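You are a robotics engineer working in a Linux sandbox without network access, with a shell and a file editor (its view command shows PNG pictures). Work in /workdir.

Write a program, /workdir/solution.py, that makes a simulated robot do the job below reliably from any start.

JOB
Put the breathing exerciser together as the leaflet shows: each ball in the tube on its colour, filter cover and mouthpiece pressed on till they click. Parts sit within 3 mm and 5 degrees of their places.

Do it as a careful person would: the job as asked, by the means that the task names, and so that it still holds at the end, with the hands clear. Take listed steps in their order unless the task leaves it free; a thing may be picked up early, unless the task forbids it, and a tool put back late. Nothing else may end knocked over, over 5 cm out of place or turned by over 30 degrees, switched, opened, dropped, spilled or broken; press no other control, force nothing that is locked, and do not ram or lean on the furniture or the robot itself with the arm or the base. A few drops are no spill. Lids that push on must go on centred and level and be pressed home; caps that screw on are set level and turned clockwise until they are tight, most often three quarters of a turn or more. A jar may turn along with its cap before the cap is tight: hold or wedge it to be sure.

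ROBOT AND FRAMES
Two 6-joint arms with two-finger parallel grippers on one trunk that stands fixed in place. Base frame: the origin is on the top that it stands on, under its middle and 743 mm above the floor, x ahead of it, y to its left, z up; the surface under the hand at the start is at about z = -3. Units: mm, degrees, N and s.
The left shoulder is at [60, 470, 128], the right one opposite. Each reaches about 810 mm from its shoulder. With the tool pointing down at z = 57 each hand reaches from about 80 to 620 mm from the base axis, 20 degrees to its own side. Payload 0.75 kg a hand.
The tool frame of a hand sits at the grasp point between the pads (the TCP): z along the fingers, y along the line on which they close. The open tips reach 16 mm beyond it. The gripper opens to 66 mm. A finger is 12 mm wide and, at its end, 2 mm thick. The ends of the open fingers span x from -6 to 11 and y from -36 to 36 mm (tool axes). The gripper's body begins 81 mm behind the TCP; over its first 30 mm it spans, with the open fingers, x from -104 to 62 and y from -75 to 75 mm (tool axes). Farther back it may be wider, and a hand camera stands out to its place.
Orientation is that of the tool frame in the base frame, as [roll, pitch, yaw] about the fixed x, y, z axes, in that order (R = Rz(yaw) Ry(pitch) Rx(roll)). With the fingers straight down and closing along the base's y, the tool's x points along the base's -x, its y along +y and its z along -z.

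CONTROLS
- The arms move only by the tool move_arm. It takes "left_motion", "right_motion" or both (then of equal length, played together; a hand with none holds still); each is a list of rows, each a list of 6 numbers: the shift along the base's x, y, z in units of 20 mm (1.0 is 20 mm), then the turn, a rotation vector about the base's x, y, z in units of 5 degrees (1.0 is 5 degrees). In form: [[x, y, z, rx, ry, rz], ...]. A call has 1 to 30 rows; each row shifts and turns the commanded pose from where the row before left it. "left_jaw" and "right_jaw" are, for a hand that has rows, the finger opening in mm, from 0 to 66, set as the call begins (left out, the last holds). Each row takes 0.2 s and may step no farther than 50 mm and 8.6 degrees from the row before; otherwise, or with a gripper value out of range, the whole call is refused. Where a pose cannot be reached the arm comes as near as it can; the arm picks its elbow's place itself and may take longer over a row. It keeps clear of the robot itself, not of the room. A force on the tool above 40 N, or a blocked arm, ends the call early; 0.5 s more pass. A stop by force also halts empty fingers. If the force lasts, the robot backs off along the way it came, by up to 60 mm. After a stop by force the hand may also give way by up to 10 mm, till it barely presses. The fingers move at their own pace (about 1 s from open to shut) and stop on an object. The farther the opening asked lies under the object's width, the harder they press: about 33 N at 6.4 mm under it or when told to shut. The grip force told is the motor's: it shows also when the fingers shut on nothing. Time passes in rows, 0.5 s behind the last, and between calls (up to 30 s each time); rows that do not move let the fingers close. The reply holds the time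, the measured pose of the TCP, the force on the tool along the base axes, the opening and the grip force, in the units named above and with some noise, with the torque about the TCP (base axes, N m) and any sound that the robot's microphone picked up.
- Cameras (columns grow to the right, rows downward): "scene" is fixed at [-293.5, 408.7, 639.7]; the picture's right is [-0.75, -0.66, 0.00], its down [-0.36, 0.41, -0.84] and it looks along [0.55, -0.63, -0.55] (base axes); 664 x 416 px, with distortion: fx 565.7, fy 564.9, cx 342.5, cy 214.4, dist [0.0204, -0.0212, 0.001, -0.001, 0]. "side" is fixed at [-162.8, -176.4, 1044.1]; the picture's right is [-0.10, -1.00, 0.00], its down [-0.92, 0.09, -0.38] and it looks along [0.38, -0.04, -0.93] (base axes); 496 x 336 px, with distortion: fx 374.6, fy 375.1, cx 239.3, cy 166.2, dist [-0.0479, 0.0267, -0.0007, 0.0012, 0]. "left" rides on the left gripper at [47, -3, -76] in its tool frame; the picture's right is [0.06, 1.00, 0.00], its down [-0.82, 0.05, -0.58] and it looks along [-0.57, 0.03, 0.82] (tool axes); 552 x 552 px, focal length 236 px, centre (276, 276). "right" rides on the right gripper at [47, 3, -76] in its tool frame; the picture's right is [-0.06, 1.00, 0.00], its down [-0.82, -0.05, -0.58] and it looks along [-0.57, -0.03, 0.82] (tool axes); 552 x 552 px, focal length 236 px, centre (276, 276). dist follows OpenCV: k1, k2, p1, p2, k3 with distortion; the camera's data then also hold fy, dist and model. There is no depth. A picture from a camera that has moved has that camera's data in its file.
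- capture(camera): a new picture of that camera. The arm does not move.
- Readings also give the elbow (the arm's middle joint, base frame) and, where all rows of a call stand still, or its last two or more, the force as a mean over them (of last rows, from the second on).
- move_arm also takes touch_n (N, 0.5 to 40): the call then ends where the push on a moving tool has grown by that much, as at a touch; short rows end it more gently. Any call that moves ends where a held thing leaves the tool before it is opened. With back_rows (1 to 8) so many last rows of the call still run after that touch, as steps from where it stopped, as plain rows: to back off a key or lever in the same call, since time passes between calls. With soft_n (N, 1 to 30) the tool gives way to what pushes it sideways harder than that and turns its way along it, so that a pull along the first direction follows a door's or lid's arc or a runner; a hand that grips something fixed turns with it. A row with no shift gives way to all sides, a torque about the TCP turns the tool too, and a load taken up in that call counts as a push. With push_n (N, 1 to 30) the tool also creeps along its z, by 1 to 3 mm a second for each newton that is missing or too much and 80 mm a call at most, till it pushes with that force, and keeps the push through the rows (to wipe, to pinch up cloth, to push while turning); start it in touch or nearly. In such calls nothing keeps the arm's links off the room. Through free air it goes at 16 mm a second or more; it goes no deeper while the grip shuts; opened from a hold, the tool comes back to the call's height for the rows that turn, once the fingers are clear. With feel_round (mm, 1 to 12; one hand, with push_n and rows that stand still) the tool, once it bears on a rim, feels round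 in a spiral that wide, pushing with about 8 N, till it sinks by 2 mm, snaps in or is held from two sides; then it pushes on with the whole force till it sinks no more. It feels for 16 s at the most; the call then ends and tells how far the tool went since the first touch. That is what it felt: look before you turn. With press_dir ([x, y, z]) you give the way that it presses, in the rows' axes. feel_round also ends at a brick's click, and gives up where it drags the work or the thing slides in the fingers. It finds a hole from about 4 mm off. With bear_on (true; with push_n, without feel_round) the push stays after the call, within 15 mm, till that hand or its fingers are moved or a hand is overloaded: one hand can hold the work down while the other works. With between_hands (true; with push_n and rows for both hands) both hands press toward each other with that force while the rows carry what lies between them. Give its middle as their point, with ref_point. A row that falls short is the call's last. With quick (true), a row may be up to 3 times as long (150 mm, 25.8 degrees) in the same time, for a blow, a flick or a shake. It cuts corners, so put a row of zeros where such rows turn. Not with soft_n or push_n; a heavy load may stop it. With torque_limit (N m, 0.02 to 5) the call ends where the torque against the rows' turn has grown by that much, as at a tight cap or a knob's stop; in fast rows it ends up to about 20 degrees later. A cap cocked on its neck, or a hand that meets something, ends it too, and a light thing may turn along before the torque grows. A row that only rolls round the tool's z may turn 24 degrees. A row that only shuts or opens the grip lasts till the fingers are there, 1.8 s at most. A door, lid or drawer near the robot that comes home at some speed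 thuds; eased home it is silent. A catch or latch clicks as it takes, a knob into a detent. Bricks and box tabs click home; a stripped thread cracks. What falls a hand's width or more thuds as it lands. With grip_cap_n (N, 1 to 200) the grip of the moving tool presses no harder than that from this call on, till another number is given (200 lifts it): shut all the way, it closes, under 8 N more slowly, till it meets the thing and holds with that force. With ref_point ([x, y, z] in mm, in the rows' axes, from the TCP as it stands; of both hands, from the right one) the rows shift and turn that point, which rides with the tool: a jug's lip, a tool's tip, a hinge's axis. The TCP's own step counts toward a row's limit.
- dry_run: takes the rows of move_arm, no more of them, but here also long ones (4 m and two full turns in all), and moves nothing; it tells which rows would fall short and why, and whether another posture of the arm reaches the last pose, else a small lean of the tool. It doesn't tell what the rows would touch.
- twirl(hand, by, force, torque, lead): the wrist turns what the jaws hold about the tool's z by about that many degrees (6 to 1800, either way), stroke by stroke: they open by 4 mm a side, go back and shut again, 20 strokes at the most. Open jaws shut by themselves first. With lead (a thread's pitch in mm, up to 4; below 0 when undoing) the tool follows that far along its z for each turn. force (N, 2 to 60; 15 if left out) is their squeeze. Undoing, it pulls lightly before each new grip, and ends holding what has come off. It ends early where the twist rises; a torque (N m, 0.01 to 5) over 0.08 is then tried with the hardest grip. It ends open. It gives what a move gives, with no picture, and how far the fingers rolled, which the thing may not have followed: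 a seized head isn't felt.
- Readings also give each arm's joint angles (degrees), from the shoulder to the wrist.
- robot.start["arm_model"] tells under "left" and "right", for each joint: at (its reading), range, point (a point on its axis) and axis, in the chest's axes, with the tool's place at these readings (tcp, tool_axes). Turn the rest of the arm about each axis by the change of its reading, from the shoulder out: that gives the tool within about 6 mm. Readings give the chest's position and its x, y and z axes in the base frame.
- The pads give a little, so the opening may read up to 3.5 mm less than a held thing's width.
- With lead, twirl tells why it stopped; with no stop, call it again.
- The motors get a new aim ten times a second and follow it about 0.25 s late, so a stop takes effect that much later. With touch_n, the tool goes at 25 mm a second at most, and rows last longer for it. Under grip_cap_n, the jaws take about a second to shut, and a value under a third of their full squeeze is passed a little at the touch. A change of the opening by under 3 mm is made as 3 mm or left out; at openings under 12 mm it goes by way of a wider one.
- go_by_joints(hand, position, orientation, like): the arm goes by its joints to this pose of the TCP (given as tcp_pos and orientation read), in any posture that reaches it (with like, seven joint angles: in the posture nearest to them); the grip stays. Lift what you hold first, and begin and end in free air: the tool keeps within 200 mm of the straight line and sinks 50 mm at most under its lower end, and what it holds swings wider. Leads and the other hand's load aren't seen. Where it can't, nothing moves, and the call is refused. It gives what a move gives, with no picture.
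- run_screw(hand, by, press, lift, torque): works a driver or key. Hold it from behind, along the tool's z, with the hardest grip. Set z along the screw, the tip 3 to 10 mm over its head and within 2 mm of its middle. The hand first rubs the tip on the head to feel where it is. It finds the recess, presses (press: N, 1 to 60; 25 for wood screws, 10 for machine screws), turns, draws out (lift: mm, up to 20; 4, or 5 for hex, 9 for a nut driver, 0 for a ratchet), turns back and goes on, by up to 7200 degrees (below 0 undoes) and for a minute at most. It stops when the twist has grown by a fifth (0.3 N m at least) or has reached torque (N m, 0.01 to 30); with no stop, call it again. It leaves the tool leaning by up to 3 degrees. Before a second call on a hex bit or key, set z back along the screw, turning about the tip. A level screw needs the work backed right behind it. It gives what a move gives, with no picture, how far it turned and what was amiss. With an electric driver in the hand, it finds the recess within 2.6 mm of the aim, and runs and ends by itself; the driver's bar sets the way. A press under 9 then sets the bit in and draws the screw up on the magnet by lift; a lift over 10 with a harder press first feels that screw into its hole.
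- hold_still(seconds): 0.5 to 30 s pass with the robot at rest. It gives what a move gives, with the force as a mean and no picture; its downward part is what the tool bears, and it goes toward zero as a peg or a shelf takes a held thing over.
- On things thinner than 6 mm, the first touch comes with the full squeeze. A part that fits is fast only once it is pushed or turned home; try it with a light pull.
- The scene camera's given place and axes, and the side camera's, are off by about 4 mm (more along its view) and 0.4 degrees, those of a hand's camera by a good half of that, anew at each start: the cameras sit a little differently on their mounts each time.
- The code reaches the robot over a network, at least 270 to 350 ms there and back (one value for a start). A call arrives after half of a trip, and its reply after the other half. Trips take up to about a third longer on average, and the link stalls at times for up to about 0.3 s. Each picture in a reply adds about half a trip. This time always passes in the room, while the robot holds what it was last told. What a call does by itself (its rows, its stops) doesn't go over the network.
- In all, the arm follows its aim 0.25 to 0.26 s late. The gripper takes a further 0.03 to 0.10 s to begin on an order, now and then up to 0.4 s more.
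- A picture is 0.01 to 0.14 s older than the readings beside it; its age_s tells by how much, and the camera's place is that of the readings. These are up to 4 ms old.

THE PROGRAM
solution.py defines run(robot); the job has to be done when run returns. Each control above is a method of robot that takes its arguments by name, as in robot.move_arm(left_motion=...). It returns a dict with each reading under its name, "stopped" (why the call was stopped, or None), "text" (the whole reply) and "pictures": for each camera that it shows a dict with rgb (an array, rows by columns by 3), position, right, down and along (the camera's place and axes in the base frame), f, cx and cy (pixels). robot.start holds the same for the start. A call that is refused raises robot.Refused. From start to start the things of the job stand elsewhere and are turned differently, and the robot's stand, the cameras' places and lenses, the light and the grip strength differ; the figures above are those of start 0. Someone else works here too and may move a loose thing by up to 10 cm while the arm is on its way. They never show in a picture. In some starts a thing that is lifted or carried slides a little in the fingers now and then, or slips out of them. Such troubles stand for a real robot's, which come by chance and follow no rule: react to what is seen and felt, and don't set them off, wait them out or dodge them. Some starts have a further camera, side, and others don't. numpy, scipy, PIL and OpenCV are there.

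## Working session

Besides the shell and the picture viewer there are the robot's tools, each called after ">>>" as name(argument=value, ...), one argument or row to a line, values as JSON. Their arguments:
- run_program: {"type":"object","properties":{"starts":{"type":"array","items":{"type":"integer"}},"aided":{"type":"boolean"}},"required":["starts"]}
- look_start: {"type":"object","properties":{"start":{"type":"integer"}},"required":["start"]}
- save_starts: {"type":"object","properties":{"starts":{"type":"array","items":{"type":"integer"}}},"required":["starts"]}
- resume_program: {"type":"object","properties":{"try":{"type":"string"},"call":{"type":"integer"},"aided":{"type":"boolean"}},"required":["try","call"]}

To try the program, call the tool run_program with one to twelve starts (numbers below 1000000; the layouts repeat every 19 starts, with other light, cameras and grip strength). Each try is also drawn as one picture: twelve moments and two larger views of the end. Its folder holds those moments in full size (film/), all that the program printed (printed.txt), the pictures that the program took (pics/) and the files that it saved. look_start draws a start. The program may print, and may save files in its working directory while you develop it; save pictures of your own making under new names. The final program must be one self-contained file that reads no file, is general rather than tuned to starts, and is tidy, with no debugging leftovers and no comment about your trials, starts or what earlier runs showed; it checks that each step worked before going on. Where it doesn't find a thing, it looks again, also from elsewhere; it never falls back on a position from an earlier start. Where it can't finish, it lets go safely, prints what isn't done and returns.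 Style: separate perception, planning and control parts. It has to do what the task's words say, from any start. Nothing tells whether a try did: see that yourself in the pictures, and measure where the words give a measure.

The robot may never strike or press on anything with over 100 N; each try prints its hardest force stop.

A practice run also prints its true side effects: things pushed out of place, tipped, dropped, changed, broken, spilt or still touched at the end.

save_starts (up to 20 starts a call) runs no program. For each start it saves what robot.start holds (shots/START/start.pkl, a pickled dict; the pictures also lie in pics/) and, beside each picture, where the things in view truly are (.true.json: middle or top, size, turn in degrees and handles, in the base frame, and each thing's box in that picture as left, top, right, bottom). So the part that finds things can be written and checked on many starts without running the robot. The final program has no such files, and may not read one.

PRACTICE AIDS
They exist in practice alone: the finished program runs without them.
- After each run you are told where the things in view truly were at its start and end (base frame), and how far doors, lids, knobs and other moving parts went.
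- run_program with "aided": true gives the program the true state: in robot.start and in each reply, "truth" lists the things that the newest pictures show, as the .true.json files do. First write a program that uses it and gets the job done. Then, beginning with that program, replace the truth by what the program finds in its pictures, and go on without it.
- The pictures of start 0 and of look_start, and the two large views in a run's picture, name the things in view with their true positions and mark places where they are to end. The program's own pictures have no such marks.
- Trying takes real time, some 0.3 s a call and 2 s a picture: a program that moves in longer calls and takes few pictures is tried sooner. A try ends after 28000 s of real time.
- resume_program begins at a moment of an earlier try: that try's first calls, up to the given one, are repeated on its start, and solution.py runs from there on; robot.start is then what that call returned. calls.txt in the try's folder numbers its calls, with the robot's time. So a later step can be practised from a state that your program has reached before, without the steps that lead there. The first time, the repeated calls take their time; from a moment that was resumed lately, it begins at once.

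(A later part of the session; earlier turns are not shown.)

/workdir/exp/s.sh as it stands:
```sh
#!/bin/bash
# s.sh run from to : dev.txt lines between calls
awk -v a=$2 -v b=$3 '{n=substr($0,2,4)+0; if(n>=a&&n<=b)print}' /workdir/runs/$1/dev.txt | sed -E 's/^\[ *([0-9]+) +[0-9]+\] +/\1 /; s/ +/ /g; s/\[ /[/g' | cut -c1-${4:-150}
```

>>> run_program(
  starts=[2,3,4,5,6,7],
  aided=true,
)

```text
start 2: the program ran to its end; ended at 900 s after 522 calls; force stops 0; side effects: none; picture: runs/012_start2/film.png
truly, at the start (base frame, mm): exerciser base middle [301.0, -96.0, 6.0], turned 13.0 degrees; clear tube middle [338.0, 198.0, 43.0], turned -110.0 degrees; red ball middle [360.0, 348.0, 3.0], turned 20.0 degrees; clear tube middle [237.0, 34.0, 43.0], turned -87.0 degrees; yellow ball middle [614.0, 270.0, 3.0], turned 97.0 degrees; clear tube middle [466.0, 0.0, 43.0], turned 154.0 degrees; green ball middle [360.0, 50.0, 3.0], turned -119.0 degrees; top bridge middle [311.0, -469.0, 4.0], turned -40.0 degrees; filter middle [526.0, -312.0, 5.0], turned -144.0 degrees; filter cover middle [380.0, -272.0, 15.0], turned 7.0 degrees; mouthpiece middle [593.0, -333.0, 7.0], turned 119.0 degrees; drying board middle [450.0, 179.0, 4.0], turned -87.0 degrees; exerciser leaflet middle [667.0, -64.0, 126.0], turned -86.0 degrees
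truly, at the end (base frame, mm): exerciser base middle [301.0, -96.0, 6.0], turned 13.0 degrees; clear tube middle [226.0, -105.0, 55.0], turned -146.0 degrees; red ball middle [225.0, -104.0, 15.0], turned -40.0 degrees; clear tube middle [314.0, -85.0, 55.0], turned -98.0 degrees; yellow ball middle [270.0, -94.0, 15.0], turned 17.0 degrees; clear tube middle [269.0, -95.0, 55.0], turned 118.0 degrees; green ball middle [312.0, -85.0, 15.0], turned -165.0 degrees; top bridge middle [270.0, -95.0, 106.0], turned 13.0 degrees; filter middle [374.0, -72.0, 17.0], turned 33.0 degrees; filter cover middle [380.0, -272.0, 15.0], turned 7.0 degrees; mouthpiece middle [593.0, -333.0, 7.0], turned 119.0 degrees; pot of basil middle [632.0, 480.0, 118.0], turned -75.0 degrees
Looking again: the filter slipped out.
Looking again: the filter isn't where it was.
Looking again: the filter isn't where it was.
Looking again: the filter isn't where it was.
Not done: filter, filter cover, mouthpiece.

start 3: the program ran to its end; ended at 1233 s after 709 calls; force stops 0; side effects: none; picture: runs/012_start3/film.png
truly, at the start (base frame, mm): exerciser base middle [227.0, -155.0, 11.0], turned -37.0 degrees; clear tube middle [305.0, 342.0, 48.0], turned -98.0 degrees; red ball middle [433.0, -36.0, 8.0], turned -69.0 degrees; clear tube middle [364.0, 42.0, 48.0], turned -97.0 degrees; yellow ball middle [289.0, 221.0, 8.0], turned -5.0 degrees; clear tube middle [176.0, 138.0, 48.0], turned -87.0 degrees; green ball middle [382.0, 236.0, 16.0], turned 68.0 degrees; top bridge middle [446.0, -418.0, 9.0], turned 93.0 degrees; filter middle [366.0, -342.0, 10.0], turned -45.0 degrees; filter cover middle [297.0, -357.0, 20.0], turned -88.0 degrees; mouthpiece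 middle [99.0, -302.0, 12.0], turned -31.0 degrees; drying board middle [384.0, 177.0, 9.0], turned -92.0 degrees; exerciser leaflet middle [570.0, -73.0, 131.0], turned -91.0 degrees
truly, at the end (base frame, mm): exerciser base middle [229.0, -160.0, 11.0], turned -36.0 degrees; clear tube middle [209.0, -135.0, 60.0], turned -126.0 degrees; red ball middle [174.0, -109.0, 20.0], turned -8.0 degrees; clear tube middle [173.0, -108.0, 60.0], turned -116.0 degrees; yellow ball middle [209.0, -134.0, 20.0], turned -73.0 degrees; clear tube middle [246.0, -162.0, 60.0], turned -94.0 degrees; green ball middle [382.0, 236.0, 16.0], turned 68.0 degrees; top bridge middle [446.0, -418.0, 9.0], turned 93.0 degrees; filter middle [366.0, -342.0, 10.0], turned -45.0 degrees; filter cover middle [297.0, -357.0, 20.0], turned -88.0 degrees; mouthpiece middle [99.0, -302.0, 12.0], turned -31.0 degrees; pot of basil middle [581.0, 466.0, 123.0], turned -79.0 degrees; drying board middle [384.0, 177.0, 9.0], turned -92.0 degrees
Not done: green ball, bridge, filter, filter cover, mouthpiece.

start 4: the program ran to its end; ended at 582 s after 404 calls; force stops 0; side effects: none; picture: runs/012_start4/film.png
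truly, at the start (base frame, mm): exerciser base middle [385.0, -65.0, 11.0], turned -96.0 degrees; clear tube middle [274.0, 14.0, 48.0], turned 1.0 degrees; red ball middle [531.0, 5.0, 8.0], turned 149.0 degrees; clear tube middle [502.0, -73.0, 48.0], turned -23.0 degrees; yellow ball middle [370.0, 179.0, 8.0], turned 155.0 degrees; clear tube middle [371.0, 93.0, 48.0], turned -68.0 degrees; green ball middle [636.0, 152.0, 8.0], turned 46.0 degrees; top bridge middle [522.0, -450.0, 9.0], turned 58.0 degrees; filter middle [460.0, -144.0, 10.0], turned -123.0 degrees; filter cover middle [331.0, -275.0, 20.0], turned -90.0 degrees; mouthpiece middle [222.0, -145.0, 11.0], turned -169.0 degrees; drying board middle [491.0, 176.0, 9.0], turned -95.0 degrees; exerciser leaflet middle [667.0, -90.0, 130.0], turned -95.0 degrees
truly, at the end (base frame, mm): exerciser base middle [385.0, -65.0, 11.0], turned -96.0 degrees; clear tube middle [391.0, -81.0, 60.0], turned -25.0 degrees; red ball middle [400.0, 8.0, 20.0], turned 128.0 degrees; clear tube middle [396.0, -36.0, 60.0], turned 30.0 degrees; yellow ball middle [397.0, -37.0, 20.0], turned 89.0 degrees; clear tube middle [401.0, 8.0, 60.0], turned -67.0 degrees; green ball middle [391.0, -80.0, 20.0], turned 40.0 degrees; top bridge middle [396.0, -36.0, 111.0], turned 84.0 degrees; filter middle [384.0, -143.0, 22.0], turned -145.0 degrees; filter cover middle [384.0, -143.0, 32.0], turned -9.0 degrees; mouthpiece middle [384.0, -143.0, 64.0], turned -82.0 degrees
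The exerciser is put together.

start 5: the program ran to its end; ended at 728 s after 437 calls; force stops 0; side effects: none; picture: runs/012_start5/film.png
truly, at the start (base frame, mm): exerciser base middle [240.0, 79.0, 7.0], turned -140.0 degrees; clear tube middle [314.0, 293.0, 44.0], turned 29.0 degrees; red ball middle [257.0, 314.0, 4.0], turned 53.0 degrees; clear tube middle [496.0, 403.0, 52.0], turned 123.0 degrees; yellow ball middle [407.0, 89.0, 4.0], turned 105.0 degrees; clear tube middle [485.0, 321.0, 52.0], turned -151.0 degrees; green ball middle [459.0, 176.0, 4.0], turned -55.0 degrees; top bridge middle [299.0, -255.0, 5.0], turned -116.0 degrees; filter middle [427.0, 2.0, 6.0], turned 48.0 degrees; filter cover middle [373.0, -127.0, 16.0], turned 174.0 degrees; mouthpiece middle [176.0, -259.0, 7.0], turned -89.0 degrees; drying board middle [432.0, 339.0, 5.0], turned -98.0 degrees; exerciser leaflet middle [588.0, 44.0, 126.0], turned -95.0 degrees
truly, at the end (base frame, mm): exerciser base middle [240.0, 79.0, 7.0], turned -140.0 degrees; clear tube middle [302.0, 121.0, 56.0], turned 15.0 degrees; red ball middle [302.0, 122.0, 16.0], turned -37.0 degrees; clear tube middle [233.0, 63.0, 56.0], turned 85.0 degrees; yellow ball middle [268.0, 92.0, 16.0], turned 15.0 degrees; clear tube middle [268.0, 92.0, 56.0], turned 73.0 degrees; green ball middle [234.0, 63.0, 16.0], turned -132.0 degrees; top bridge middle [267.0, 91.0, 107.0], turned -140.0 degrees; filter middle [186.0, 23.0, 18.0], turned 55.0 degrees; filter cover middle [186.0, 22.0, 28.0], turned 141.0 degrees; mouthpiece middle [176.0, -259.0, 7.0], turned -89.0 degrees; drying board middle [432.0, 339.0, 5.0], turned -98.0 degrees; exerciser leaflet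 middle [588.0, 44.0, 126.0], turned -95.0 degrees
Looking again: the tube isn't where it was.
Looking again: the tube isn't where it was.
Looking again: the tube isn't where it was.
Looking again: the tube isn't where it was.
Looking again: a move was refused: row 2 steps farther than a row can; nothing moved.
Looking again: the arm can't reach there.
  r = _umath_linalg.det(a, signature=signature)
rom_matrix(end[..., :3, :3] @ np.swapaxes(start[..., :3, :3], -1, -2))
  File "scipy/spatial/transform/_rotation.pyx", line 1159, in scipy.spatial.transform._rotation.Rotation.from_matrix
    u, s, vh = gufunc(a, signature=signature)
               ~~~~~~^^^^^^^^^^^^^^^^^^^^^^^^
    raise LinAlgError("SVD did not converge")
numpy.linalg.LinAlgError: SVD did not converge

start 6: the program ran to its end; ended at 1263 s after 692 calls; force stops 0; side effects: none; picture: runs/012_start6/film.png
truly, at the start (base frame, mm): exerciser base middle [446.0, 5.0, 9.0], turned 64.0 degrees; clear tube middle [263.0, 181.0, 46.0], turned -86.0 degrees; red ball middle [282.0, 355.0, 6.0], turned -49.0 degrees; clear tube middle [472.0, 401.0, 10.0], turned -9.0 degrees; yellow ball middle [292.0, 91.0, 6.0], turned 135.0 degrees; clear tube middle [629.0, 272.0, 46.0], turned 72.0 degrees; green ball middle [414.0, 166.0, 14.0], turned 116.0 degrees; top bridge middle [485.0, -329.0, 7.0], turned 100.0 degrees; filter middle [192.0, -403.0, 8.0], turned 84.0 degrees; filter cover middle [381.0, -297.0, 18.0], turned 159.0 degrees; mouthpiece middle [290.0, -177.0, 9.0], turned -59.0 degrees; drying board middle [474.0, 235.0, 7.0], turned -98.0 degrees; exerciser leaflet middle [634.0, -42.0, 129.0], turned -98.0 degrees
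truly, at the end (base frame, mm): exerciser base middle [447.0, 5.0, 9.0], turned 64.0 degrees; clear tube middle [447.0, 22.0, 58.0], turned -73.0 degrees; red ball middle [408.0, -60.0, 18.0], turned 53.0 degrees; clear tube middle [427.0, -18.0, 58.0], turned 110.0 degrees; yellow ball middle [426.0, -17.0, 18.0], turned 114.0 degrees; clear tube middle [407.0, -59.0, 58.0], turned 41.0 degrees; green ball middle [414.0, 166.0, 14.0], turned 116.0 degrees; top bridge middle [485.0, -329.0, 7.0], turned 100.0 degrees; filter middle [192.0, -403.0, 8.0], turned 84.0 degrees; filter cover middle [381.0, -297.0, 18.0], turned 159.0 degrees; mouthpiece middle [290.0, -177.0, 9.0], turned -59.0 degrees; drying board middle [474.0, 235.0, 7.0], turned -98.0 degrees
Not done: green ball, bridge, filter, filter cover, mouthpiece.

start 7: the program ran to its end; ended at 610 s after 399 calls; force stops 0; side effects: none; picture: runs/012_start7/film.png
truly, at the start (base frame, mm): exerciser base middle [218.0, -42.0, 10.0], turned -168.0 degrees; clear tube middle [254.0, 230.0, 55.0], turned -81.0 degrees; red ball middle [501.0, 326.0, 7.0], turned 18.0 degrees; clear tube middle [431.0, 295.0, 47.0], turned -130.0 degrees; yellow ball middle [368.0, 106.0, 7.0], turned 176.0 degrees; clear tube middle [368.0, -25.0, 47.0], turned -60.0 degrees; green ball middle [346.0, 49.0, 7.0], turned 27.0 degrees; top bridge middle [234.0, -460.0, 8.0], turned -3.0 degrees; filter middle [345.0, -242.0, 9.0], turned -35.0 degrees; filter cover middle [474.0, -297.0, 19.0], turned 105.0 degrees; mouthpiece middle [448.0, -227.0, 10.0], turned -97.0 degrees; exerciser leaflet middle [564.0, 0.0, 129.0], turned -79.0 degrees; drying board middle [256.0, 233.0, 8.0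], turned -83.0 degrees
truly, at the end (base frame, mm): exerciser base middle [219.0, -44.0, 10.0], turned -168.0 degrees; clear tube middle [294.0, -36.0, 59.0], turned -31.0 degrees; red ball middle [293.0, -35.0, 19.0], turned 0.0 degrees; clear tube middle [206.0, -55.0, 59.0], turned -137.0 degrees; yellow ball middle [249.0, -45.0, 19.0], turned -113.0 degrees; clear tube middle [250.0, -45.0, 59.0], turned -50.0 degrees; green ball middle [206.0, -53.0, 19.0], turned -69.0 degrees; top bridge middle [250.0, -45.0, 110.0], turned 12.0 degrees; filter middle [144.0, -68.0, 21.0], turned -74.0 degrees; filter cover middle [144.0, -68.0, 31.0], turned 41.0 degrees; mouthpiece middle [143.0, -69.0, 63.0], turned -136.0 degrees; pot of basil middle [476.0, 525.0, 122.0], turned -67.0 degrees; drying board middle [256.0, 233.0, 8.0], turned -83.0 degrees
The exerciser is put together.
```

```bash
cd /workdir && exp/s.sh 012_start2 0 999 230| sed -n '/PICK filter/,$p' | grep -v "travel" | head -24; echo; exp/s.sh 012_start5 0 999 | grep -B1 "SETBACK the tube"; exp/s.sh 012_start5 0 999 200| sed -n '/PICK mouth/,$p' | head -40; tail -32 runs/012_start5/dev.txt | grep "solution.py"
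```

```text
257 PICK filter right cost 1.8 [538.1 -310. 11.8] -> [385. -70.4 23. ] tilt 10 10 held [7.3 0. 32.2]
259 gap 39 38.8 0.0
260 fit filter [537.4 -311.6 11.9] d [-0.7 -1.6 0.1] [-0. -0.2 0.1] 0.92
262 fit filter [537.3 -311.5 11.8] d [-0.1 0.1 -0. ] [-0. -0.2 -4.1] 0.89
266 home_in 4 [0.3 -0.2 -0.5 0. 0. -0.1]
267 gap 15 22.4 32.5
269 fit filter held [539.5 -310.7 40.8] d [0.6 0. 0.4] [-0.3 -1.8 -0.1] 0.95
271 fit filter held [385.4 -70.5 55. ] d [0.1 -0. 0.1] [-0.1 -0.3 -0.1] 0.92
271 fit exerciser [309. -96.4 60.3] d [-1.8 -0.6 -0.7] [-0.1 0.1 -0.1] 0.92
273 fit filter held [384.1 -72.1 45.2] d [0.1 -0. 0.2] [-0.1 0.1 -0.1] 0.86
276 home_in 3 [-0.3 -0.2 -0.2 -0.5 0.2 -0.1]
277 sink/press 0 [384.5 -70.6 24.4] F [-3.5 -2.5 -0.4] gap 22.4
278 sink/press 0 [383.1 -70.5 22.6] F [-0.8 0.2 1. ] gap 22.4
279 sink/press 0 [382.2 -71.7 20.7] F [1.5 3.3 10.3] gap 19.6
280 TEXT ['stopped in row 1 (right hand): the held thing left the tool; the commanded pose is now the measured one']
280 SETBACK the filter slipped out
282 gap 66 65.9 0.0
292 fit mouthpiece [604.9 -330.3 13.6] d [-0.1 0.5 0.1] [-0. -0. -0.] 0.82
292 fit filter [51.6 -13.3 11.9] d [-8.4 7.7 -0.1] [0. -0. 0.1] 0.33
292 fit filter [56.8 -24.1 12.4] d [-3.2 -0.1 0.6] [0. -0. 3.4] 0.46
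292 refresh 1.7s base[310.4 -95.3 12.7]t0 drying board[459. 183.3 11.8]t1 mouthpiece[604.9 -330.3 13.6]t93 filter cover[390.8 -271. 23.8]t0
338 fit filter [568.8 -751.7 12.6] d [1.8 1.3 0.6] [0. -0. -2.6] 0.44
338 fit filter [570.2 -752.6 10.6] d [3.2 0.4 -1.1] [0.1 0.1 15.1] 0.44
338 refresh 2.5s base[310.7 -96.1 13.3]t0 drying board[458.2 179.9 11.3]t1 mouthpiece[604.9 -330.8 13.7]t93 filter cover[391. -271.4 22.8]t0 filter[570.2 -752.6 10.6]t90

49 fit tube [311.4 295.4 49.9] d [-0.4 0.1 0.1] [0. 0. 5.5] 0.73
49 SETBACK the tube isn't where it was
--
64 fit tube [311.1 295.6 50. ] d [-0.5 0. 0.1] [0. 0. 7.7] 0.71
64 SETBACK the tube isn't where it was
--
79 fit tube [311.4 295.7 50.2] d [-0.3 0.2 0.1] [0. 0. 4.2] 0.75
79 SETBACK the tube isn't where it was
--
94 fit tube [311.4 295.8 50.2] d [-0. 0.1 0.1] [0. 0. 6.6] 0.77
94 SETBACK the tube isn't where it was
396 PICK mouthpiece right cost 3.9 [175.6 -257.4 12.5] -> [183.9 23.2 65.3] tilt 23 70 held [27.2 0. 17.6]
397 travel right [176.1 -288.1 74.4] err [1.1 2. -0.2 -0.1 -0.1 0. ] 0.1s
398 gap 39 38.6 0.2
399 fit mouthpiece [175.2 -258.9 12.3] d [-0.4 -1.5 -0.2] [-0. 0. 0.2] 0.80
401 fit mouthpiece [174.8 -259. 12.7] d [-0.4 -0.1 0.4] [-0. 0. -0.] 0.82
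416 SETBACK a move was refused: row 2 steps farther than a row can; nothing moved
417 travel right [170.6 -355.5 140. ] err [86.1 236.5 13.9 58.8 -12.2 3.9] 0.0s
418 gap 66 65.8 0.0
419 travel right [193.8 -333.7 323.4] err [-15.6 269.8 58.2 6.5 43.1 -19.6] 0.0s
421 travel right [250.3 -565.8 191.4] err [-87.5 245.9 69.5 25.4 18.7 -23.9] 0.0s
423 travel right [319.4 -418.3 187.8] err [16.1 100.5 47.1 2.5 33.5 -22. ] 0.0s
425 travel right [126.9 -446.8 266.4] err [-50.7 177.5 73.9 29.7 2.9 -16.1] 0.0s
427 travel right [252.5 -216.4 188. ] err [-20.2 184.1 116.7 5.3 10.9 -60.6] 0.0s
428 refresh 1.0s base[237.5 81.2 12.9]t0 drying board[428.1 340. 11.9]t0 mouthpiece[175. -258.5 14. ]t93
428 PICK mouthpiece right cost 3.7 [175. -258.5 14. ] -> [183.3 24.4 64.7] tilt 23 70 held [27.2 0. 17.6]
429 travel right [175.2 -289.2 75.9] err [-6.9 292.9 182.3 9. -16. -3.2] 0.0s
430 gap 39 38.6 0.1
431 fit mouthpiece [175.5 -259.8 11.8] d [0.5 -1.3 -2.2] [0. 0. 0.5] 0.58
431 SETBACK the arm can't reach there
431 SETBACK there is no free way
432 travel right [184.9 1.5 273.6] err [39.7 113.6 71.5 23.2 53.8 -146.9] 0.0s
434 travel right [344.7 -150.9 340.2] err [-113.1 263.6 6.4 -4. 37. -110.3] 0.0s
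436 Traceback (most recent call last):
 File "solution.py", line 1949, in complete
 self.advance(seats)
 ~~~~~~~~~~~~^^^^^^^
 File "solution.py", line 1920, in advance
 self.pick(arm, transfer)
 ~~~~~~~~~^^^^^^^^^^^^^^^
 File "solution.py", line 2026, in _pick
 _log('PICK',tr.part.shape.name,tr.hand,f'cost {tr.cost:.1f}',tr.part.middle,'->',tr.target.middle,'tilt',_tilt(tr.pick),_tilt(tr.place),'held',tr.held.pose[:3,3]);return _pick0(j,arm,tr)
 ~~~~~~^^^^^^^^^^
 File "solution.py", line 1786, in pick
 arm.go_straight(aligned(transfer.pick, transfer.held, part) @ shift(z=-32))
 ~~~~~~~~~~~~~~~^^^^^^^^^^^^^^^^^^^^^^^^^^^^^^^^^^^^^^^^^^^^^^^^^^^^^^^^^^^^
 File "solution.py", line 1560, in go_straight
 raise NoWay("the arm can't reach there")
<run_path>.NoWay: the arm can't reach there

During handling of the above exception, another exception occurred:
  File "solution.py", line 1952, in complete
  File "solution.py", line 1940, in recover
  File "solution.py", line 1735, in look_round
  File "solution.py", line 1725, in look_from
  File "solution.py", line 1994, in g
  File "solution.py", line 2003, in <lambda>
  File "solution.py", line 73, in step_between
```

```bash
cd /workdir && wc -l src/*.py && ls runs | tail -20 && cat src/j_control.py
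```

```text
   91 src/a_geometry.py
   82 src/b_arm_model.py
  250 src/c_shapes.py
   97 src/d_views.py
  169 src/e_calibration.py
  112 src/f_fitting.py
  159 src/g_search.py
  120 src/h_world.py
  360 src/i_planning.py
  215 src/j_control.py
  316 src/k_job.py
 1971 total
007_start4
007_start5
007_start6
007_start7
007_start8
007_start9
008_start1
008_start4
009_start1
009_start2
010_start1
010_start2
011_start0
011_start1
012_start2
012_start3
012_start4
012_start5
012_start6
012_start7
# ======================================================================================
# Control
# ======================================================================================

class Setback(Exception):
    """A step didn't go as planned."""


class NoWay(Setback):
    """The arm can't get to a pose, and hasn't moved."""


def tool_reading(reply, hand):
    angles = Rotation.from_euler("xyz", reply[hand + "_orientation"], degrees=True)
    return make_pose(angles.as_matrix(), reply[hand + "_tcp_pos"])


class Arm:
    """Moves one arm, making up for the friction and sag of its joints."""

    ROW_UNITS = np.array([20.0] * 3 + [5 * DEG] * 3)
    # How far the command leads each joint to bear the arm, and how much more to move it:
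    # a constant part, and a part for each 100 mm of the hand's lever about that joint.
    SAG = DEG * np.array([(0, 0.3, 0, 0, 0, 0), (0, 0.28, 0.16, 0.44, 0.29, 0)])
    FRICTION = DEG * np.array([(0.14, 0.04, 0.2, 0.13, 0.15, 0.13), (0, 0.15, 0.07, 0, 0, 0)])
    LEAD_AT_REST = DEG * np.array([0, -0.72, -0.44, 0, 0, 0])
    # N mm for a radian.
    STIFFNESS = 1e3 * np.array([43, 265, 227, 78, 55, 10.4])

    def __init__(self, robot, hand):
        self.robot, self.hand, self.reply = robot, hand, robot.start
        reading = tool_reading(robot.start, hand)
        self.model = ArmModel(hand, inverse(reading) @ picture_pose(robot.start["pictures"][hand]))
        self.ideal = ArmModel(hand)
        self.joints, self.trim = nominal_joints(hand, reading), np.zeros(6)
        self.command = self.joints + self.LEAD_AT_REST
        self.held = None
        self.clicked = False

    @property
    def tool(self):
        return self.model.tool(self.joints)

    @property
    def gap(self):
        return self.reply[self.hand + "_finger_gap"]

    @property
    def force(self):
        return np.array(self.reply[self.hand + "_wrist_force"])

    @property
    def grips(self):
        """Whether the fingers stand as far apart as the held part is wide."""
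        return -4.5 < self.gap - HOLDS[self.held.shape].width < 7

    def height_over(self, target):
        return apply(self.tool, self.held.middle[None])[0, Z] - target.middle[Z]

    def look(self):
        picture = self.robot.capture(camera=self.hand)["pictures"][self.hand]
        view = View(picture, self.model, self.gap)
        self.joints = view.joints
        return view

    def send(self, commands, **options):
        """Plays joint commands, each in as few rows as it needs."""
        commands = np.vstack([self.legal_rows(*pair)
                              for pair in itertools.pairwise([self.command, *commands])])
        for first in range(0, len(commands), 30):
            chunk = commands[first:first + 30]
            poses = self.ideal.tool(np.vstack([self.command, chunk]))
            rows = step_between(poses[:-1], poses[1:]) / self.ROW_UNITS
            try:
                self.reply = self.robot.move_arm(**{self.hand + "_motion": rows.round(6).tolist()},
                                                 **options)
            except self.robot.Refused as refusal:
                raise Setback(f"a move was refused: {refusal}") from refusal
            self.joints = nominal_joints(self.hand, tool_reading(self.reply, self.hand))
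            self.clicked |= any(sound in str(self.reply.get("heard")) for sound in ("click", "snap"))
            self.command = chunk[-1]
            if self.reply["stopped"]:
                self.command = self.joints
            if self.held and not self.grips:
                name, self.held = self.held.shape.name, None
                raise Setback(f"the {name} slipped out")
            if self.reply["stopped"]:
                raise Setback(self.reply["stopped"])

    def set_gap(self, gap):
        self.send([self.command], **{self.hand + "_jaw": float(gap)})

    def follow(self, path, pace=40.0):
        """Goes through close-set joint positions at up to pace mm a row, easing in and out."""
        start, path = self.joints, np.vstack([self.joints, path])
        poses = self.ideal.tool(path)
        steps = step_between(poses[:-1], poses[1:])
        rows = np.r_[0, np.cumsum(np.maximum(norm(steps[:, :3]) / pace,
                                             norm(steps[:, 3:]) / (7.5 * DEG)))]
        count = int(rows[-1] + 1.0) + (rows[-1] > 2)
        shares = np.ones(count)
        if count > 3:
            shares[[0, -1]] = 0.5
        marks = np.cumsum(shares) / shares.sum() * rows[-1]
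        goals = np.array([np.interp(marks, rows, column) for column in path.T]).T
        tension, commands = self.tension(), []
        for goal, move in zip(goals, np.diff(np.vstack([start, goals]), axis=0)):
            tension += (np.sign(move) - tension) * np.minimum(abs(move) / (0.15 * DEG), 1)
            self.trim *= np.exp(-abs(move).max() / (60 * DEG))
            sag, friction = self.leads(goal)
            commands.append(goal + sag + tension * friction)
        self.send(commands)
        self.learn_trim(self.joints - (goals[-2] if count > 1 else start), tension)

    def go_straight(self, goal, pace=15.0):
        step = step_between(self.tool, goal)
        shares = np.linspace(0, 1, 2 + int(norm(step[:3]) / 10))[1:, None]
        path = self.model.joints(nudge(self.tool, shares * step))
        if joint_margin(path).min() < -9 * DEG or abs(path - self.joints).max() > 90 * DEG:
            raise NoWay("the arm can't reach there")
        self.follow(path, pace)

    def leads(self, joints):
        """The lead at which each joint floats, and how far from that its friction holds it."""
        weight = apply(self.ideal.tool(joints), np.array([(0, 0, -110)]))[0]
        lever = self.ideal.jacobian(joints, weight)[Z] / 100
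        return (self.SAG[0] + self.SAG[1] * lever + self.trim,
                self.FRICTION[0] + self.FRICTION[1] * abs(lever))

    def tension(self):
        """How near each joint is to sliding: -1 backward, 1 forward."""
        sag, friction = self.leads(self.joints)
        return np.clip((self.command - self.joints - sag) / friction, -1, 1)

    def slack(self, direction):
        """How much farther the command must lead each joint for it to move that way."""
        return self.leads(self.joints)[1] * (1 - direction * self.tension())

    def learn_trim(self, moved, driven):
        sag, friction = self.leads(self.joints)
        surplus = self.command - self.joints - sag
        sliding = moved * np.sign(driven) > 0.08 * DEG
        self.trim += surplus - np.where(sliding, friction * np.sign(moved),
                                        np.clip(surplus, -friction, friction))

    def legal_rows(self, start, end):
        step = step_between(self.ideal.tool(start), self.ideal.tool(end))
        count = 1 + int(max(norm(step[:3]) / 49, norm(step[3:]) / (8.5 * DEG)))
        return np.linspace(start, end, count + 1)[1:]

    def inch(self, step, point, direction):
        """Makes a small step with a point of the tool, minding errors along direction least.

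        It prefers the joints that needn't turn back through their friction.
        """
        weights = np.diag([1, 1, 1] + [0.7 / DEG] * 3)
        weights[:3, :3] -= 0.6 * np.outer(direction, direction)
        effect = weights @ self.model.jacobian(self.joints, (self.tool @ shift(*point))[:3, 3])
        signs = np.array([[1], [-1]])
        lever, slack = norm(effect.T), self.slack(signs)
        effort = lever * (0.03 + 0.1 * np.sqrt(slack * lever))
        moves = nnls(np.vstack([np.hstack([effect, -effect]), np.diag(effort.ravel())]),
                     np.r_[weights @ step, np.zeros(12)])[0].reshape(2, 6)
        drive = (signs * (moves + np.minimum(0.6 * slack, 3 * moves))).sum(0)
        self.send([self.command + drive])
        return drive

    def home_in(self, goal, point, direction, tolerance):
        """Brings a point of the tool to its goal along a direction, in ever smaller steps."""
        for attempt in range(20):
            error = step_between(self.tool @ shift(*point), goal @ shift(*point))
            ahead = error[:3] @ direction
            aside = np.hypot(norm(error[:3] - ahead * direction), 0.4 * norm(error[3:]) / DEG)
            if abs(ahead) < 0.5 + tolerance and aside < tolerance:
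                return
            keep = 0 if ahead < 3 * tolerance and aside < 2 * tolerance else 0.35 * ahead
            error[:3] -= direction * max(keep, min(ahead - 0.5, aside - tolerance), 0)
            before = self.joints
            drive = self.inch(error, point, direction)
            self.learn_trim(self.joints - before, drive)
            tolerance += 0.1 * (attempt > 3)

    def sink(self, goal, point, force):
        """Lowers a point of the tool to its goal and a little beyond, or until it bears a force."""
        start = self.tool[Z, 3]
        for _ in range(30):
            error = step_between(self.tool @ shift(*point), goal @ shift(*point))
            if error[Z] > 4:
                return
            sunk = start - self.tool[Z, 3]
            error *= 0.8 if sunk < 5 else 0.3
            error[Z] = -1.5 if sunk < 5 else -2.5
            self.inch(error, point, -UP)
            if self.force[Z] > force or norm(self.force) > 25:
                return

    def press(self, point, force):
        """Adds a downward force through a point, by way of the joints' springiness."""
        torques = self.model.jacobian(self.joints, point)[Z] * -force
        self.send([self.command + torques / self.STIFFNESS])

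    def press_until_click(self, point, travel):
        """Presses ever harder until something clicks or the hand has sunk by travel mm."""
        floor = self.tool[Z, 3] - travel
        for _ in range(16):
            if self.clicked or norm(self.force) > 32 or self.tool[Z, 3] < floor:
                break
            self.press(point, 3.5)
        self.ease()

    def ease(self):
        """Stops pressing."""
        self.send([self.joints + self.leads(self.joints)[0]])
```

```bash
cd /workdir && cat src/k_job.py
```

```text
# ======================================================================================
# The job
# ======================================================================================

# Where the right hand looks round from, and mirrored the left: x, y, z, then in degrees the
# tool's yaw, its lean and the heading of that lean. A hand waits at the first while idle.
SURVEY = [(260, -470, 300, 0, 0, 0), (250, -400, 170, 100, 20, -20), (330, -540, 300, 70, 20, -90),
          (480, -470, 300, 130, 20, 10), (480, -330, 300, -40, 20, 90), (440, -170, 300, 20, 25, 30),
          (320, -280, 400, 60, 35, 50), (330, -150, 300, 120, 30, -10), (220, -170, 300, -10, 20, 130),
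          (240, -60, 170, 20, 15, 100), (220, -230, 180, 70, 0, 0)]
# Where a part is aimed, from its seat as seen, in one try after another.
AIM_OFFSETS = ((0, 0), (0, 0), (0, 0), (2, 0), (-1, 1.7), (-1, -1.7))


def survey_poses(hand):
    side = 1 if hand == "right" else -1
    x, y, z, yaw, lean, heading = (np.array(SURVEY) * [1, side, 1, side * DEG, DEG, side * DEG]).T
    return (shift(x, y, z) @ turn(Z, heading) @ turn(Y, -lean) @ turn(Z, yaw - heading)
            @ turn(Y, np.pi))


class Job:
    def __init__(self, robot):
        self.arms = {hand: Arm(robot, hand) for hand in HANDS}
        self.models = {hand: arm.model for hand, arm in self.arms.items()}
        self.working, self.transfer, self.clicked = self.arms["left"], None, []
        self.world = World()

    # ---- Looking

    def survey(self):
        """Looks over the table with both hands, calibrates them and finds everything."""
        tours = {hand: self.models[hand].joints(survey_poses(hand)) for hand in HANDS}
        for hand, arm in self.arms.items():
            drawn_in = np.r_[arm.joints[0], tours[hand][0, 1:]]
            arm.follow(np.vstack([joint_line(arm.joints, drawn_in),
                                  joint_line(drawn_in, tours[hand][0])]))
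        views = []
        for hand in HANDS[::-1]:
            arm = self.arms[hand]
            for joints in np.roll(tours[hand], -1, 0):
                arm.follow(joint_line(arm.joints, joints))
                views.append(arm.look())
            locate_mount(views[-len(SURVEY):])
        self.understand(views)

    def understand(self, views):
        self.world.find_fixtures(views, Calibration(views, self.models).solve())
        self.world.find_missing(views, slack=5)
        move = self.world.level()
        for model in self.models.values():
            model.move_by(move)
        for view in views:
            view.locate()
        self.world.refresh(views)

    def look(self, arm):
        """Takes a view, and finds from it how a held part sits in the fingers."""
        view = arm.look()
        self.world.carried = arm.held and arm.held.shape
        if arm.held:
            arm.held = part_in_fingers(arm.held, view)
        return view

    def look_from(self, arm, tools):
        """Views from those of the tool poses that the arm can get to."""
        views = []
        for tool in tools:
            with suppress(NoWay):
                self.travel(arm, tool)
                views.append(self.look(arm))
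        return views

    def look_round(self, place):
        """Views of a place from several sides."""
        arm = self.working
        if not arm.held:
            arm = self.take_turn(min(HANDS, key=lambda hand: norm(SHOULDER[hand] - place)
                                     - 150 * (hand == arm.hand)))
        return self.look_from(arm, lookouts(arm.model, place, hand_spheres(arm.gap, arm.held),
                                            self.world.things()))

    def look_everywhere(self):
        return [view for hand in HANDS
                for view in self.look_from(self.take_turn(hand), survey_poses(hand))]

    def locate(self, thing, views, reach):
        if not self.world.track(thing, views, reach):
            raise Setback(f"the {thing.shape.name} isn't where it was")

    def ball_shows(self, seat):
        """Whether a look down its tube shows a ball; None if neither hand can look there."""
        ball = self.world.in_seat(seat)
        for arm in sorted(self.arms.values(), key=lambda arm: arm is not self.working):
            tool = bore_lookout(arm.model, arm.tool, arm.gap, ball, self.world.things())
            if tool is not None:
                for view in self.look_from(self.take_turn(arm.hand), [tool]):
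                    return shows_ball(ball, view)
        return None

    # ---- Moving

    def travel(self, arm, tool):
        goal = arm.model.joints(tool)
        plan = joint_margin(goal) > -9 * DEG and plan_path(
            arm.model, arm.joints, goal, hand_spheres(arm.gap, arm.held), self.world.things())
        if not plan:
            raise NoWay("there is no free way")
        path, rooms = plan
        arm.follow(path, np.clip(1.1 * ndimage.minimum_filter1d(rooms, 7), 12, 40))

    def park(self, arm):
        waiting = survey_poses(arm.hand)[0]
        if norm(arm.tool[:3, 3] - waiting[:3, 3]) > 60:
            self.travel(arm, waiting)

    def take_turn(self, hand):
        """The arm of that hand, once the other one is out of its way."""
        if self.working is not self.arms[hand]:
            self.park(self.working)
            self.working = self.arms[hand]
        return self.working

    # ---- Handling parts

    def pick(self, arm, transfer):
        part, hold = transfer.part, HOLDS[transfer.part.shape]
        self.travel(arm, transfer.pick @ shift(z=-STAND_OFF))
        arm.set_gap(hold.opening)
        self.locate(part, [self.look(arm)], 10)
        arm.go_straight(aligned(transfer.pick, transfer.held, part) @ shift(z=-32))
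        self.locate(part, [self.look(arm)], 4)
        grasp = aligned(transfer.pick, transfer.held, part)
        arm.home_in(grasp, (PAD_X, 0, TIP_Z), grasp[:3, Z], 1.0)
        arm.set_gap(hold.width - 9)
        arm.held = transfer.held
        if not arm.grips:
            self.let_go(arm, hold)
            raise Setback(f"the fingers missed the {part.shape.name}")
        self.world.loose.remove(part)
        arm.go_straight(shift(z=LIFT) @ arm.tool, pace=8)
        self.look(arm)

    def let_go(self, arm, hold):
        arm.held = None
        arm.set_gap(np.clip(arm.gap + 8, hold.opening, 66))
        arm.go_straight(arm.tool @ shift(z=-STAND_OFF), pace=10)

    def set_down(self, arm, transfer):
        def above(height):
            return shift(z=height) @ aligned(transfer.place, arm.held, transfer.target)

        self.travel(arm, above(LIFT))
        self.look(arm)
        arm.home_in(above(2), arm.held.middle, -UP, 1.5)
        arm.sink(above(0), arm.held.middle, 5)
        arm.ease()
        self.world.loose.append(transfer.target)
        self.let_go(arm, HOLDS[arm.held.shape])

    def line_up(self, arm, tool, seat, offset):
        """Brings the held part to just above the mouth of its seat, if the base is still there."""
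        def above(height):
            return shift(*offset, height + seat.depth) @ aligned(
                tool, arm.held, self.world.in_seat(seat, seat.drop))

        views = self.look_from(arm, base_lookouts(arm.model, arm.gap, arm.held, above(HOVER), self.world))
        if not self.world.track(self.world.base, views, 6):
            return False
        if norm(arm.tool[:3, 3] - above(HOVER)[:3, 3]) > 12:
            self.travel(arm, above(HOVER))
        arm.go_straight(above(HOVER / 2), pace=8)
        self.look(arm)
        arm.home_in(above(1.5), arm.held.pose[:3, 3], -UP, 1.5 if seat.drop else 0.6)
        return True

    def insert(self, arm, seat, offset):
        """Lowers the held part into its seat, or lifts it again if it doesn't go in."""
        home, arm.clicked = self.world.in_seat(seat), False
        arm.sink(shift(*offset) @ aligned(arm.tool, arm.held, home), arm.held.pose[:3, 3], 7.5)
        for _ in range(5):
            if 2.5 < arm.height_over(home) < seat.depth - 3 and norm(arm.force) < 18:
                arm.press(home.middle, 3)
        self.look(arm)
        short = arm.height_over(home)
        if arm.clicked or short < (8 if seat.ledge else 3):
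            return True
        arm.go_straight(shift(z=seat.depth + HOVER - short) @ arm.tool, pace=4)
        return False

    def click_on(self, arm, seat):
        """Presses the held part till it clicks. If the fingers slide, they go on to its ledge."""
        home, arm.held = self.world.in_seat(seat), None
        arm.press_until_click(home.middle, 6)
        for _ in range(2):
            if not arm.clicked:
                arm.set_gap(HOLDS[seat.shape].opening)
                arm.go_straight(on_ledge(arm.tool, self.world.in_seat(seat, seat.ledge + 5)), pace=4)
                arm.set_gap(0)
                arm.press_until_click(home.middle, 12)
        if arm.clicked:
            self.clicked.append(seat)

    def install(self, arm, transfer, seat):
        for offset in AIM_OFFSETS:
            if not self.line_up(arm, transfer.place, seat, offset):
                transfer = self.follow_base(arm, transfer, seat)
            elif seat.drop or self.insert(arm, seat, offset):
                break
        else:
            raise Setback(f"the {seat.name} doesn't go home")
        self.world.seated.append(seat)
        with suppress(Setback):
            self.click_on(arm, seat) if seat.ledge else arm.ease()
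        self.let_go(arm, HOLDS[seat.shape])
        self.confirm(arm, seat)

    def follow_base(self, arm, transfer, seat):
        """Finds the base anew, and the way to bring the held part to it."""
        self.world.refresh(self.look_round(self.world.base.middle))
        transfer = self.world.of_shape(BASE) and redirect(
            arm.model, transfer, [self.world.in_seat(seat, seat.drop)], seat.depth + HOVER,
            self.world.things())
        if not transfer:
            raise Setback("the base has gone out of this hand's reach")
        return transfer

    def confirm(self, arm, seat):
        """Checks by sight that a part that was let go sits in its seat."""
        world = self.world
        if seat.drop:
            if self.ball_shows(seat) is False:
                world.seated.remove(seat)
                raise Setback(f"the {seat.name} isn't in its tube")
            return
        views = [self.look(arm)]
        world.track(world.base, views, 4)
        if world.sits_home(seat, views):
            return
        views = self.look_round(world.in_seat(seat).middle)
        world.track(world.base, views, 10)
        if not (world.sits_home(seat, views) or seat in self.clicked):
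            world.loose += filter(None, [world.seen_at(seat, views)])
            world.seated.remove(seat)
            raise Setback(f"the {seat.name} doesn't sit in its place")

    def put_aside(self, arm, transfer):
        """Sets the held part down on free table, as it lay or upright."""
        part, things = transfer.part, self.world.things()
        places = resting_places(part.shape, free_spots(part.middle, things, 3),
                                [np.eye(4), part.rest], things)
        places += [] if overlaps(part, things) else [part]
        aside = redirect(arm.model, transfer, places, LIFT, things)
        self.set_down(arm, aside or replace(transfer, target=part, place=transfer.pick))

    # ---- The course of the job

    def advance(self, seats):
        """Makes the easiest move toward filling one of the seats."""
        transfer, seat = plan_move(self.models, self.world, seats)
        if not transfer:
            self.world.refresh(self.look_everywhere())
            return
        arm, self.transfer = self.take_turn(transfer.hand), transfer
        self.pick(arm, transfer)
        if seat:
            self.install(arm, transfer, seat)
        else:
            self.set_down(arm, transfer)

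    def recover(self):
        """Frees the working hand, and looks at what has become of the things there."""
        arm = self.working
        place = apply(arm.tool, np.array([(0, 0, 50.0)]))[0]
        for _ in range(3):
            with suppress(Setback):
                if arm.held:
                    self.put_aside(arm, self.transfer)
        with suppress(Setback):
            if arm.held:
                self.let_go(arm, HOLDS[arm.held.shape])
            self.travel(arm, shift(z=max(10, TUBE.height + 40 - arm.tool[Z, 3])) @ arm.tool)
            arm.set_gap(66)
        with suppress(Setback):
            self.world.refresh(self.look_round(place))

    def complete(self, step):
        """Works on one of the leaflet's steps, and tells whether it got done."""
        for _ in range(6 + 2 * len(step)):
            seats = [seat for seat in step if seat not in self.world.seated]
            if not seats:
                break
            try:
                self.advance(seats)
            except Setback as setback:
                print(f"Looking again: {setback}.")
                self.recover()
        return all(map(self.is_done, step))

    def is_done(self, seat):
        return seat in self.world.seated and (seat in self.clicked or not seat.ledge)

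    def assemble(self):
        self.survey()
        for step in STEPS:
            if not self.complete(step):
                break
        with suppress(Setback):
            self.park(self.working)


def run(robot):
    job = Job(robot)
    job.assemble()
    undone = [seat.name for step in STEPS for seat in step if not job.is_done(seat)]
    print(f"Not done: {', '.join(undone)}." if undone else "The exerciser is put together.")
```

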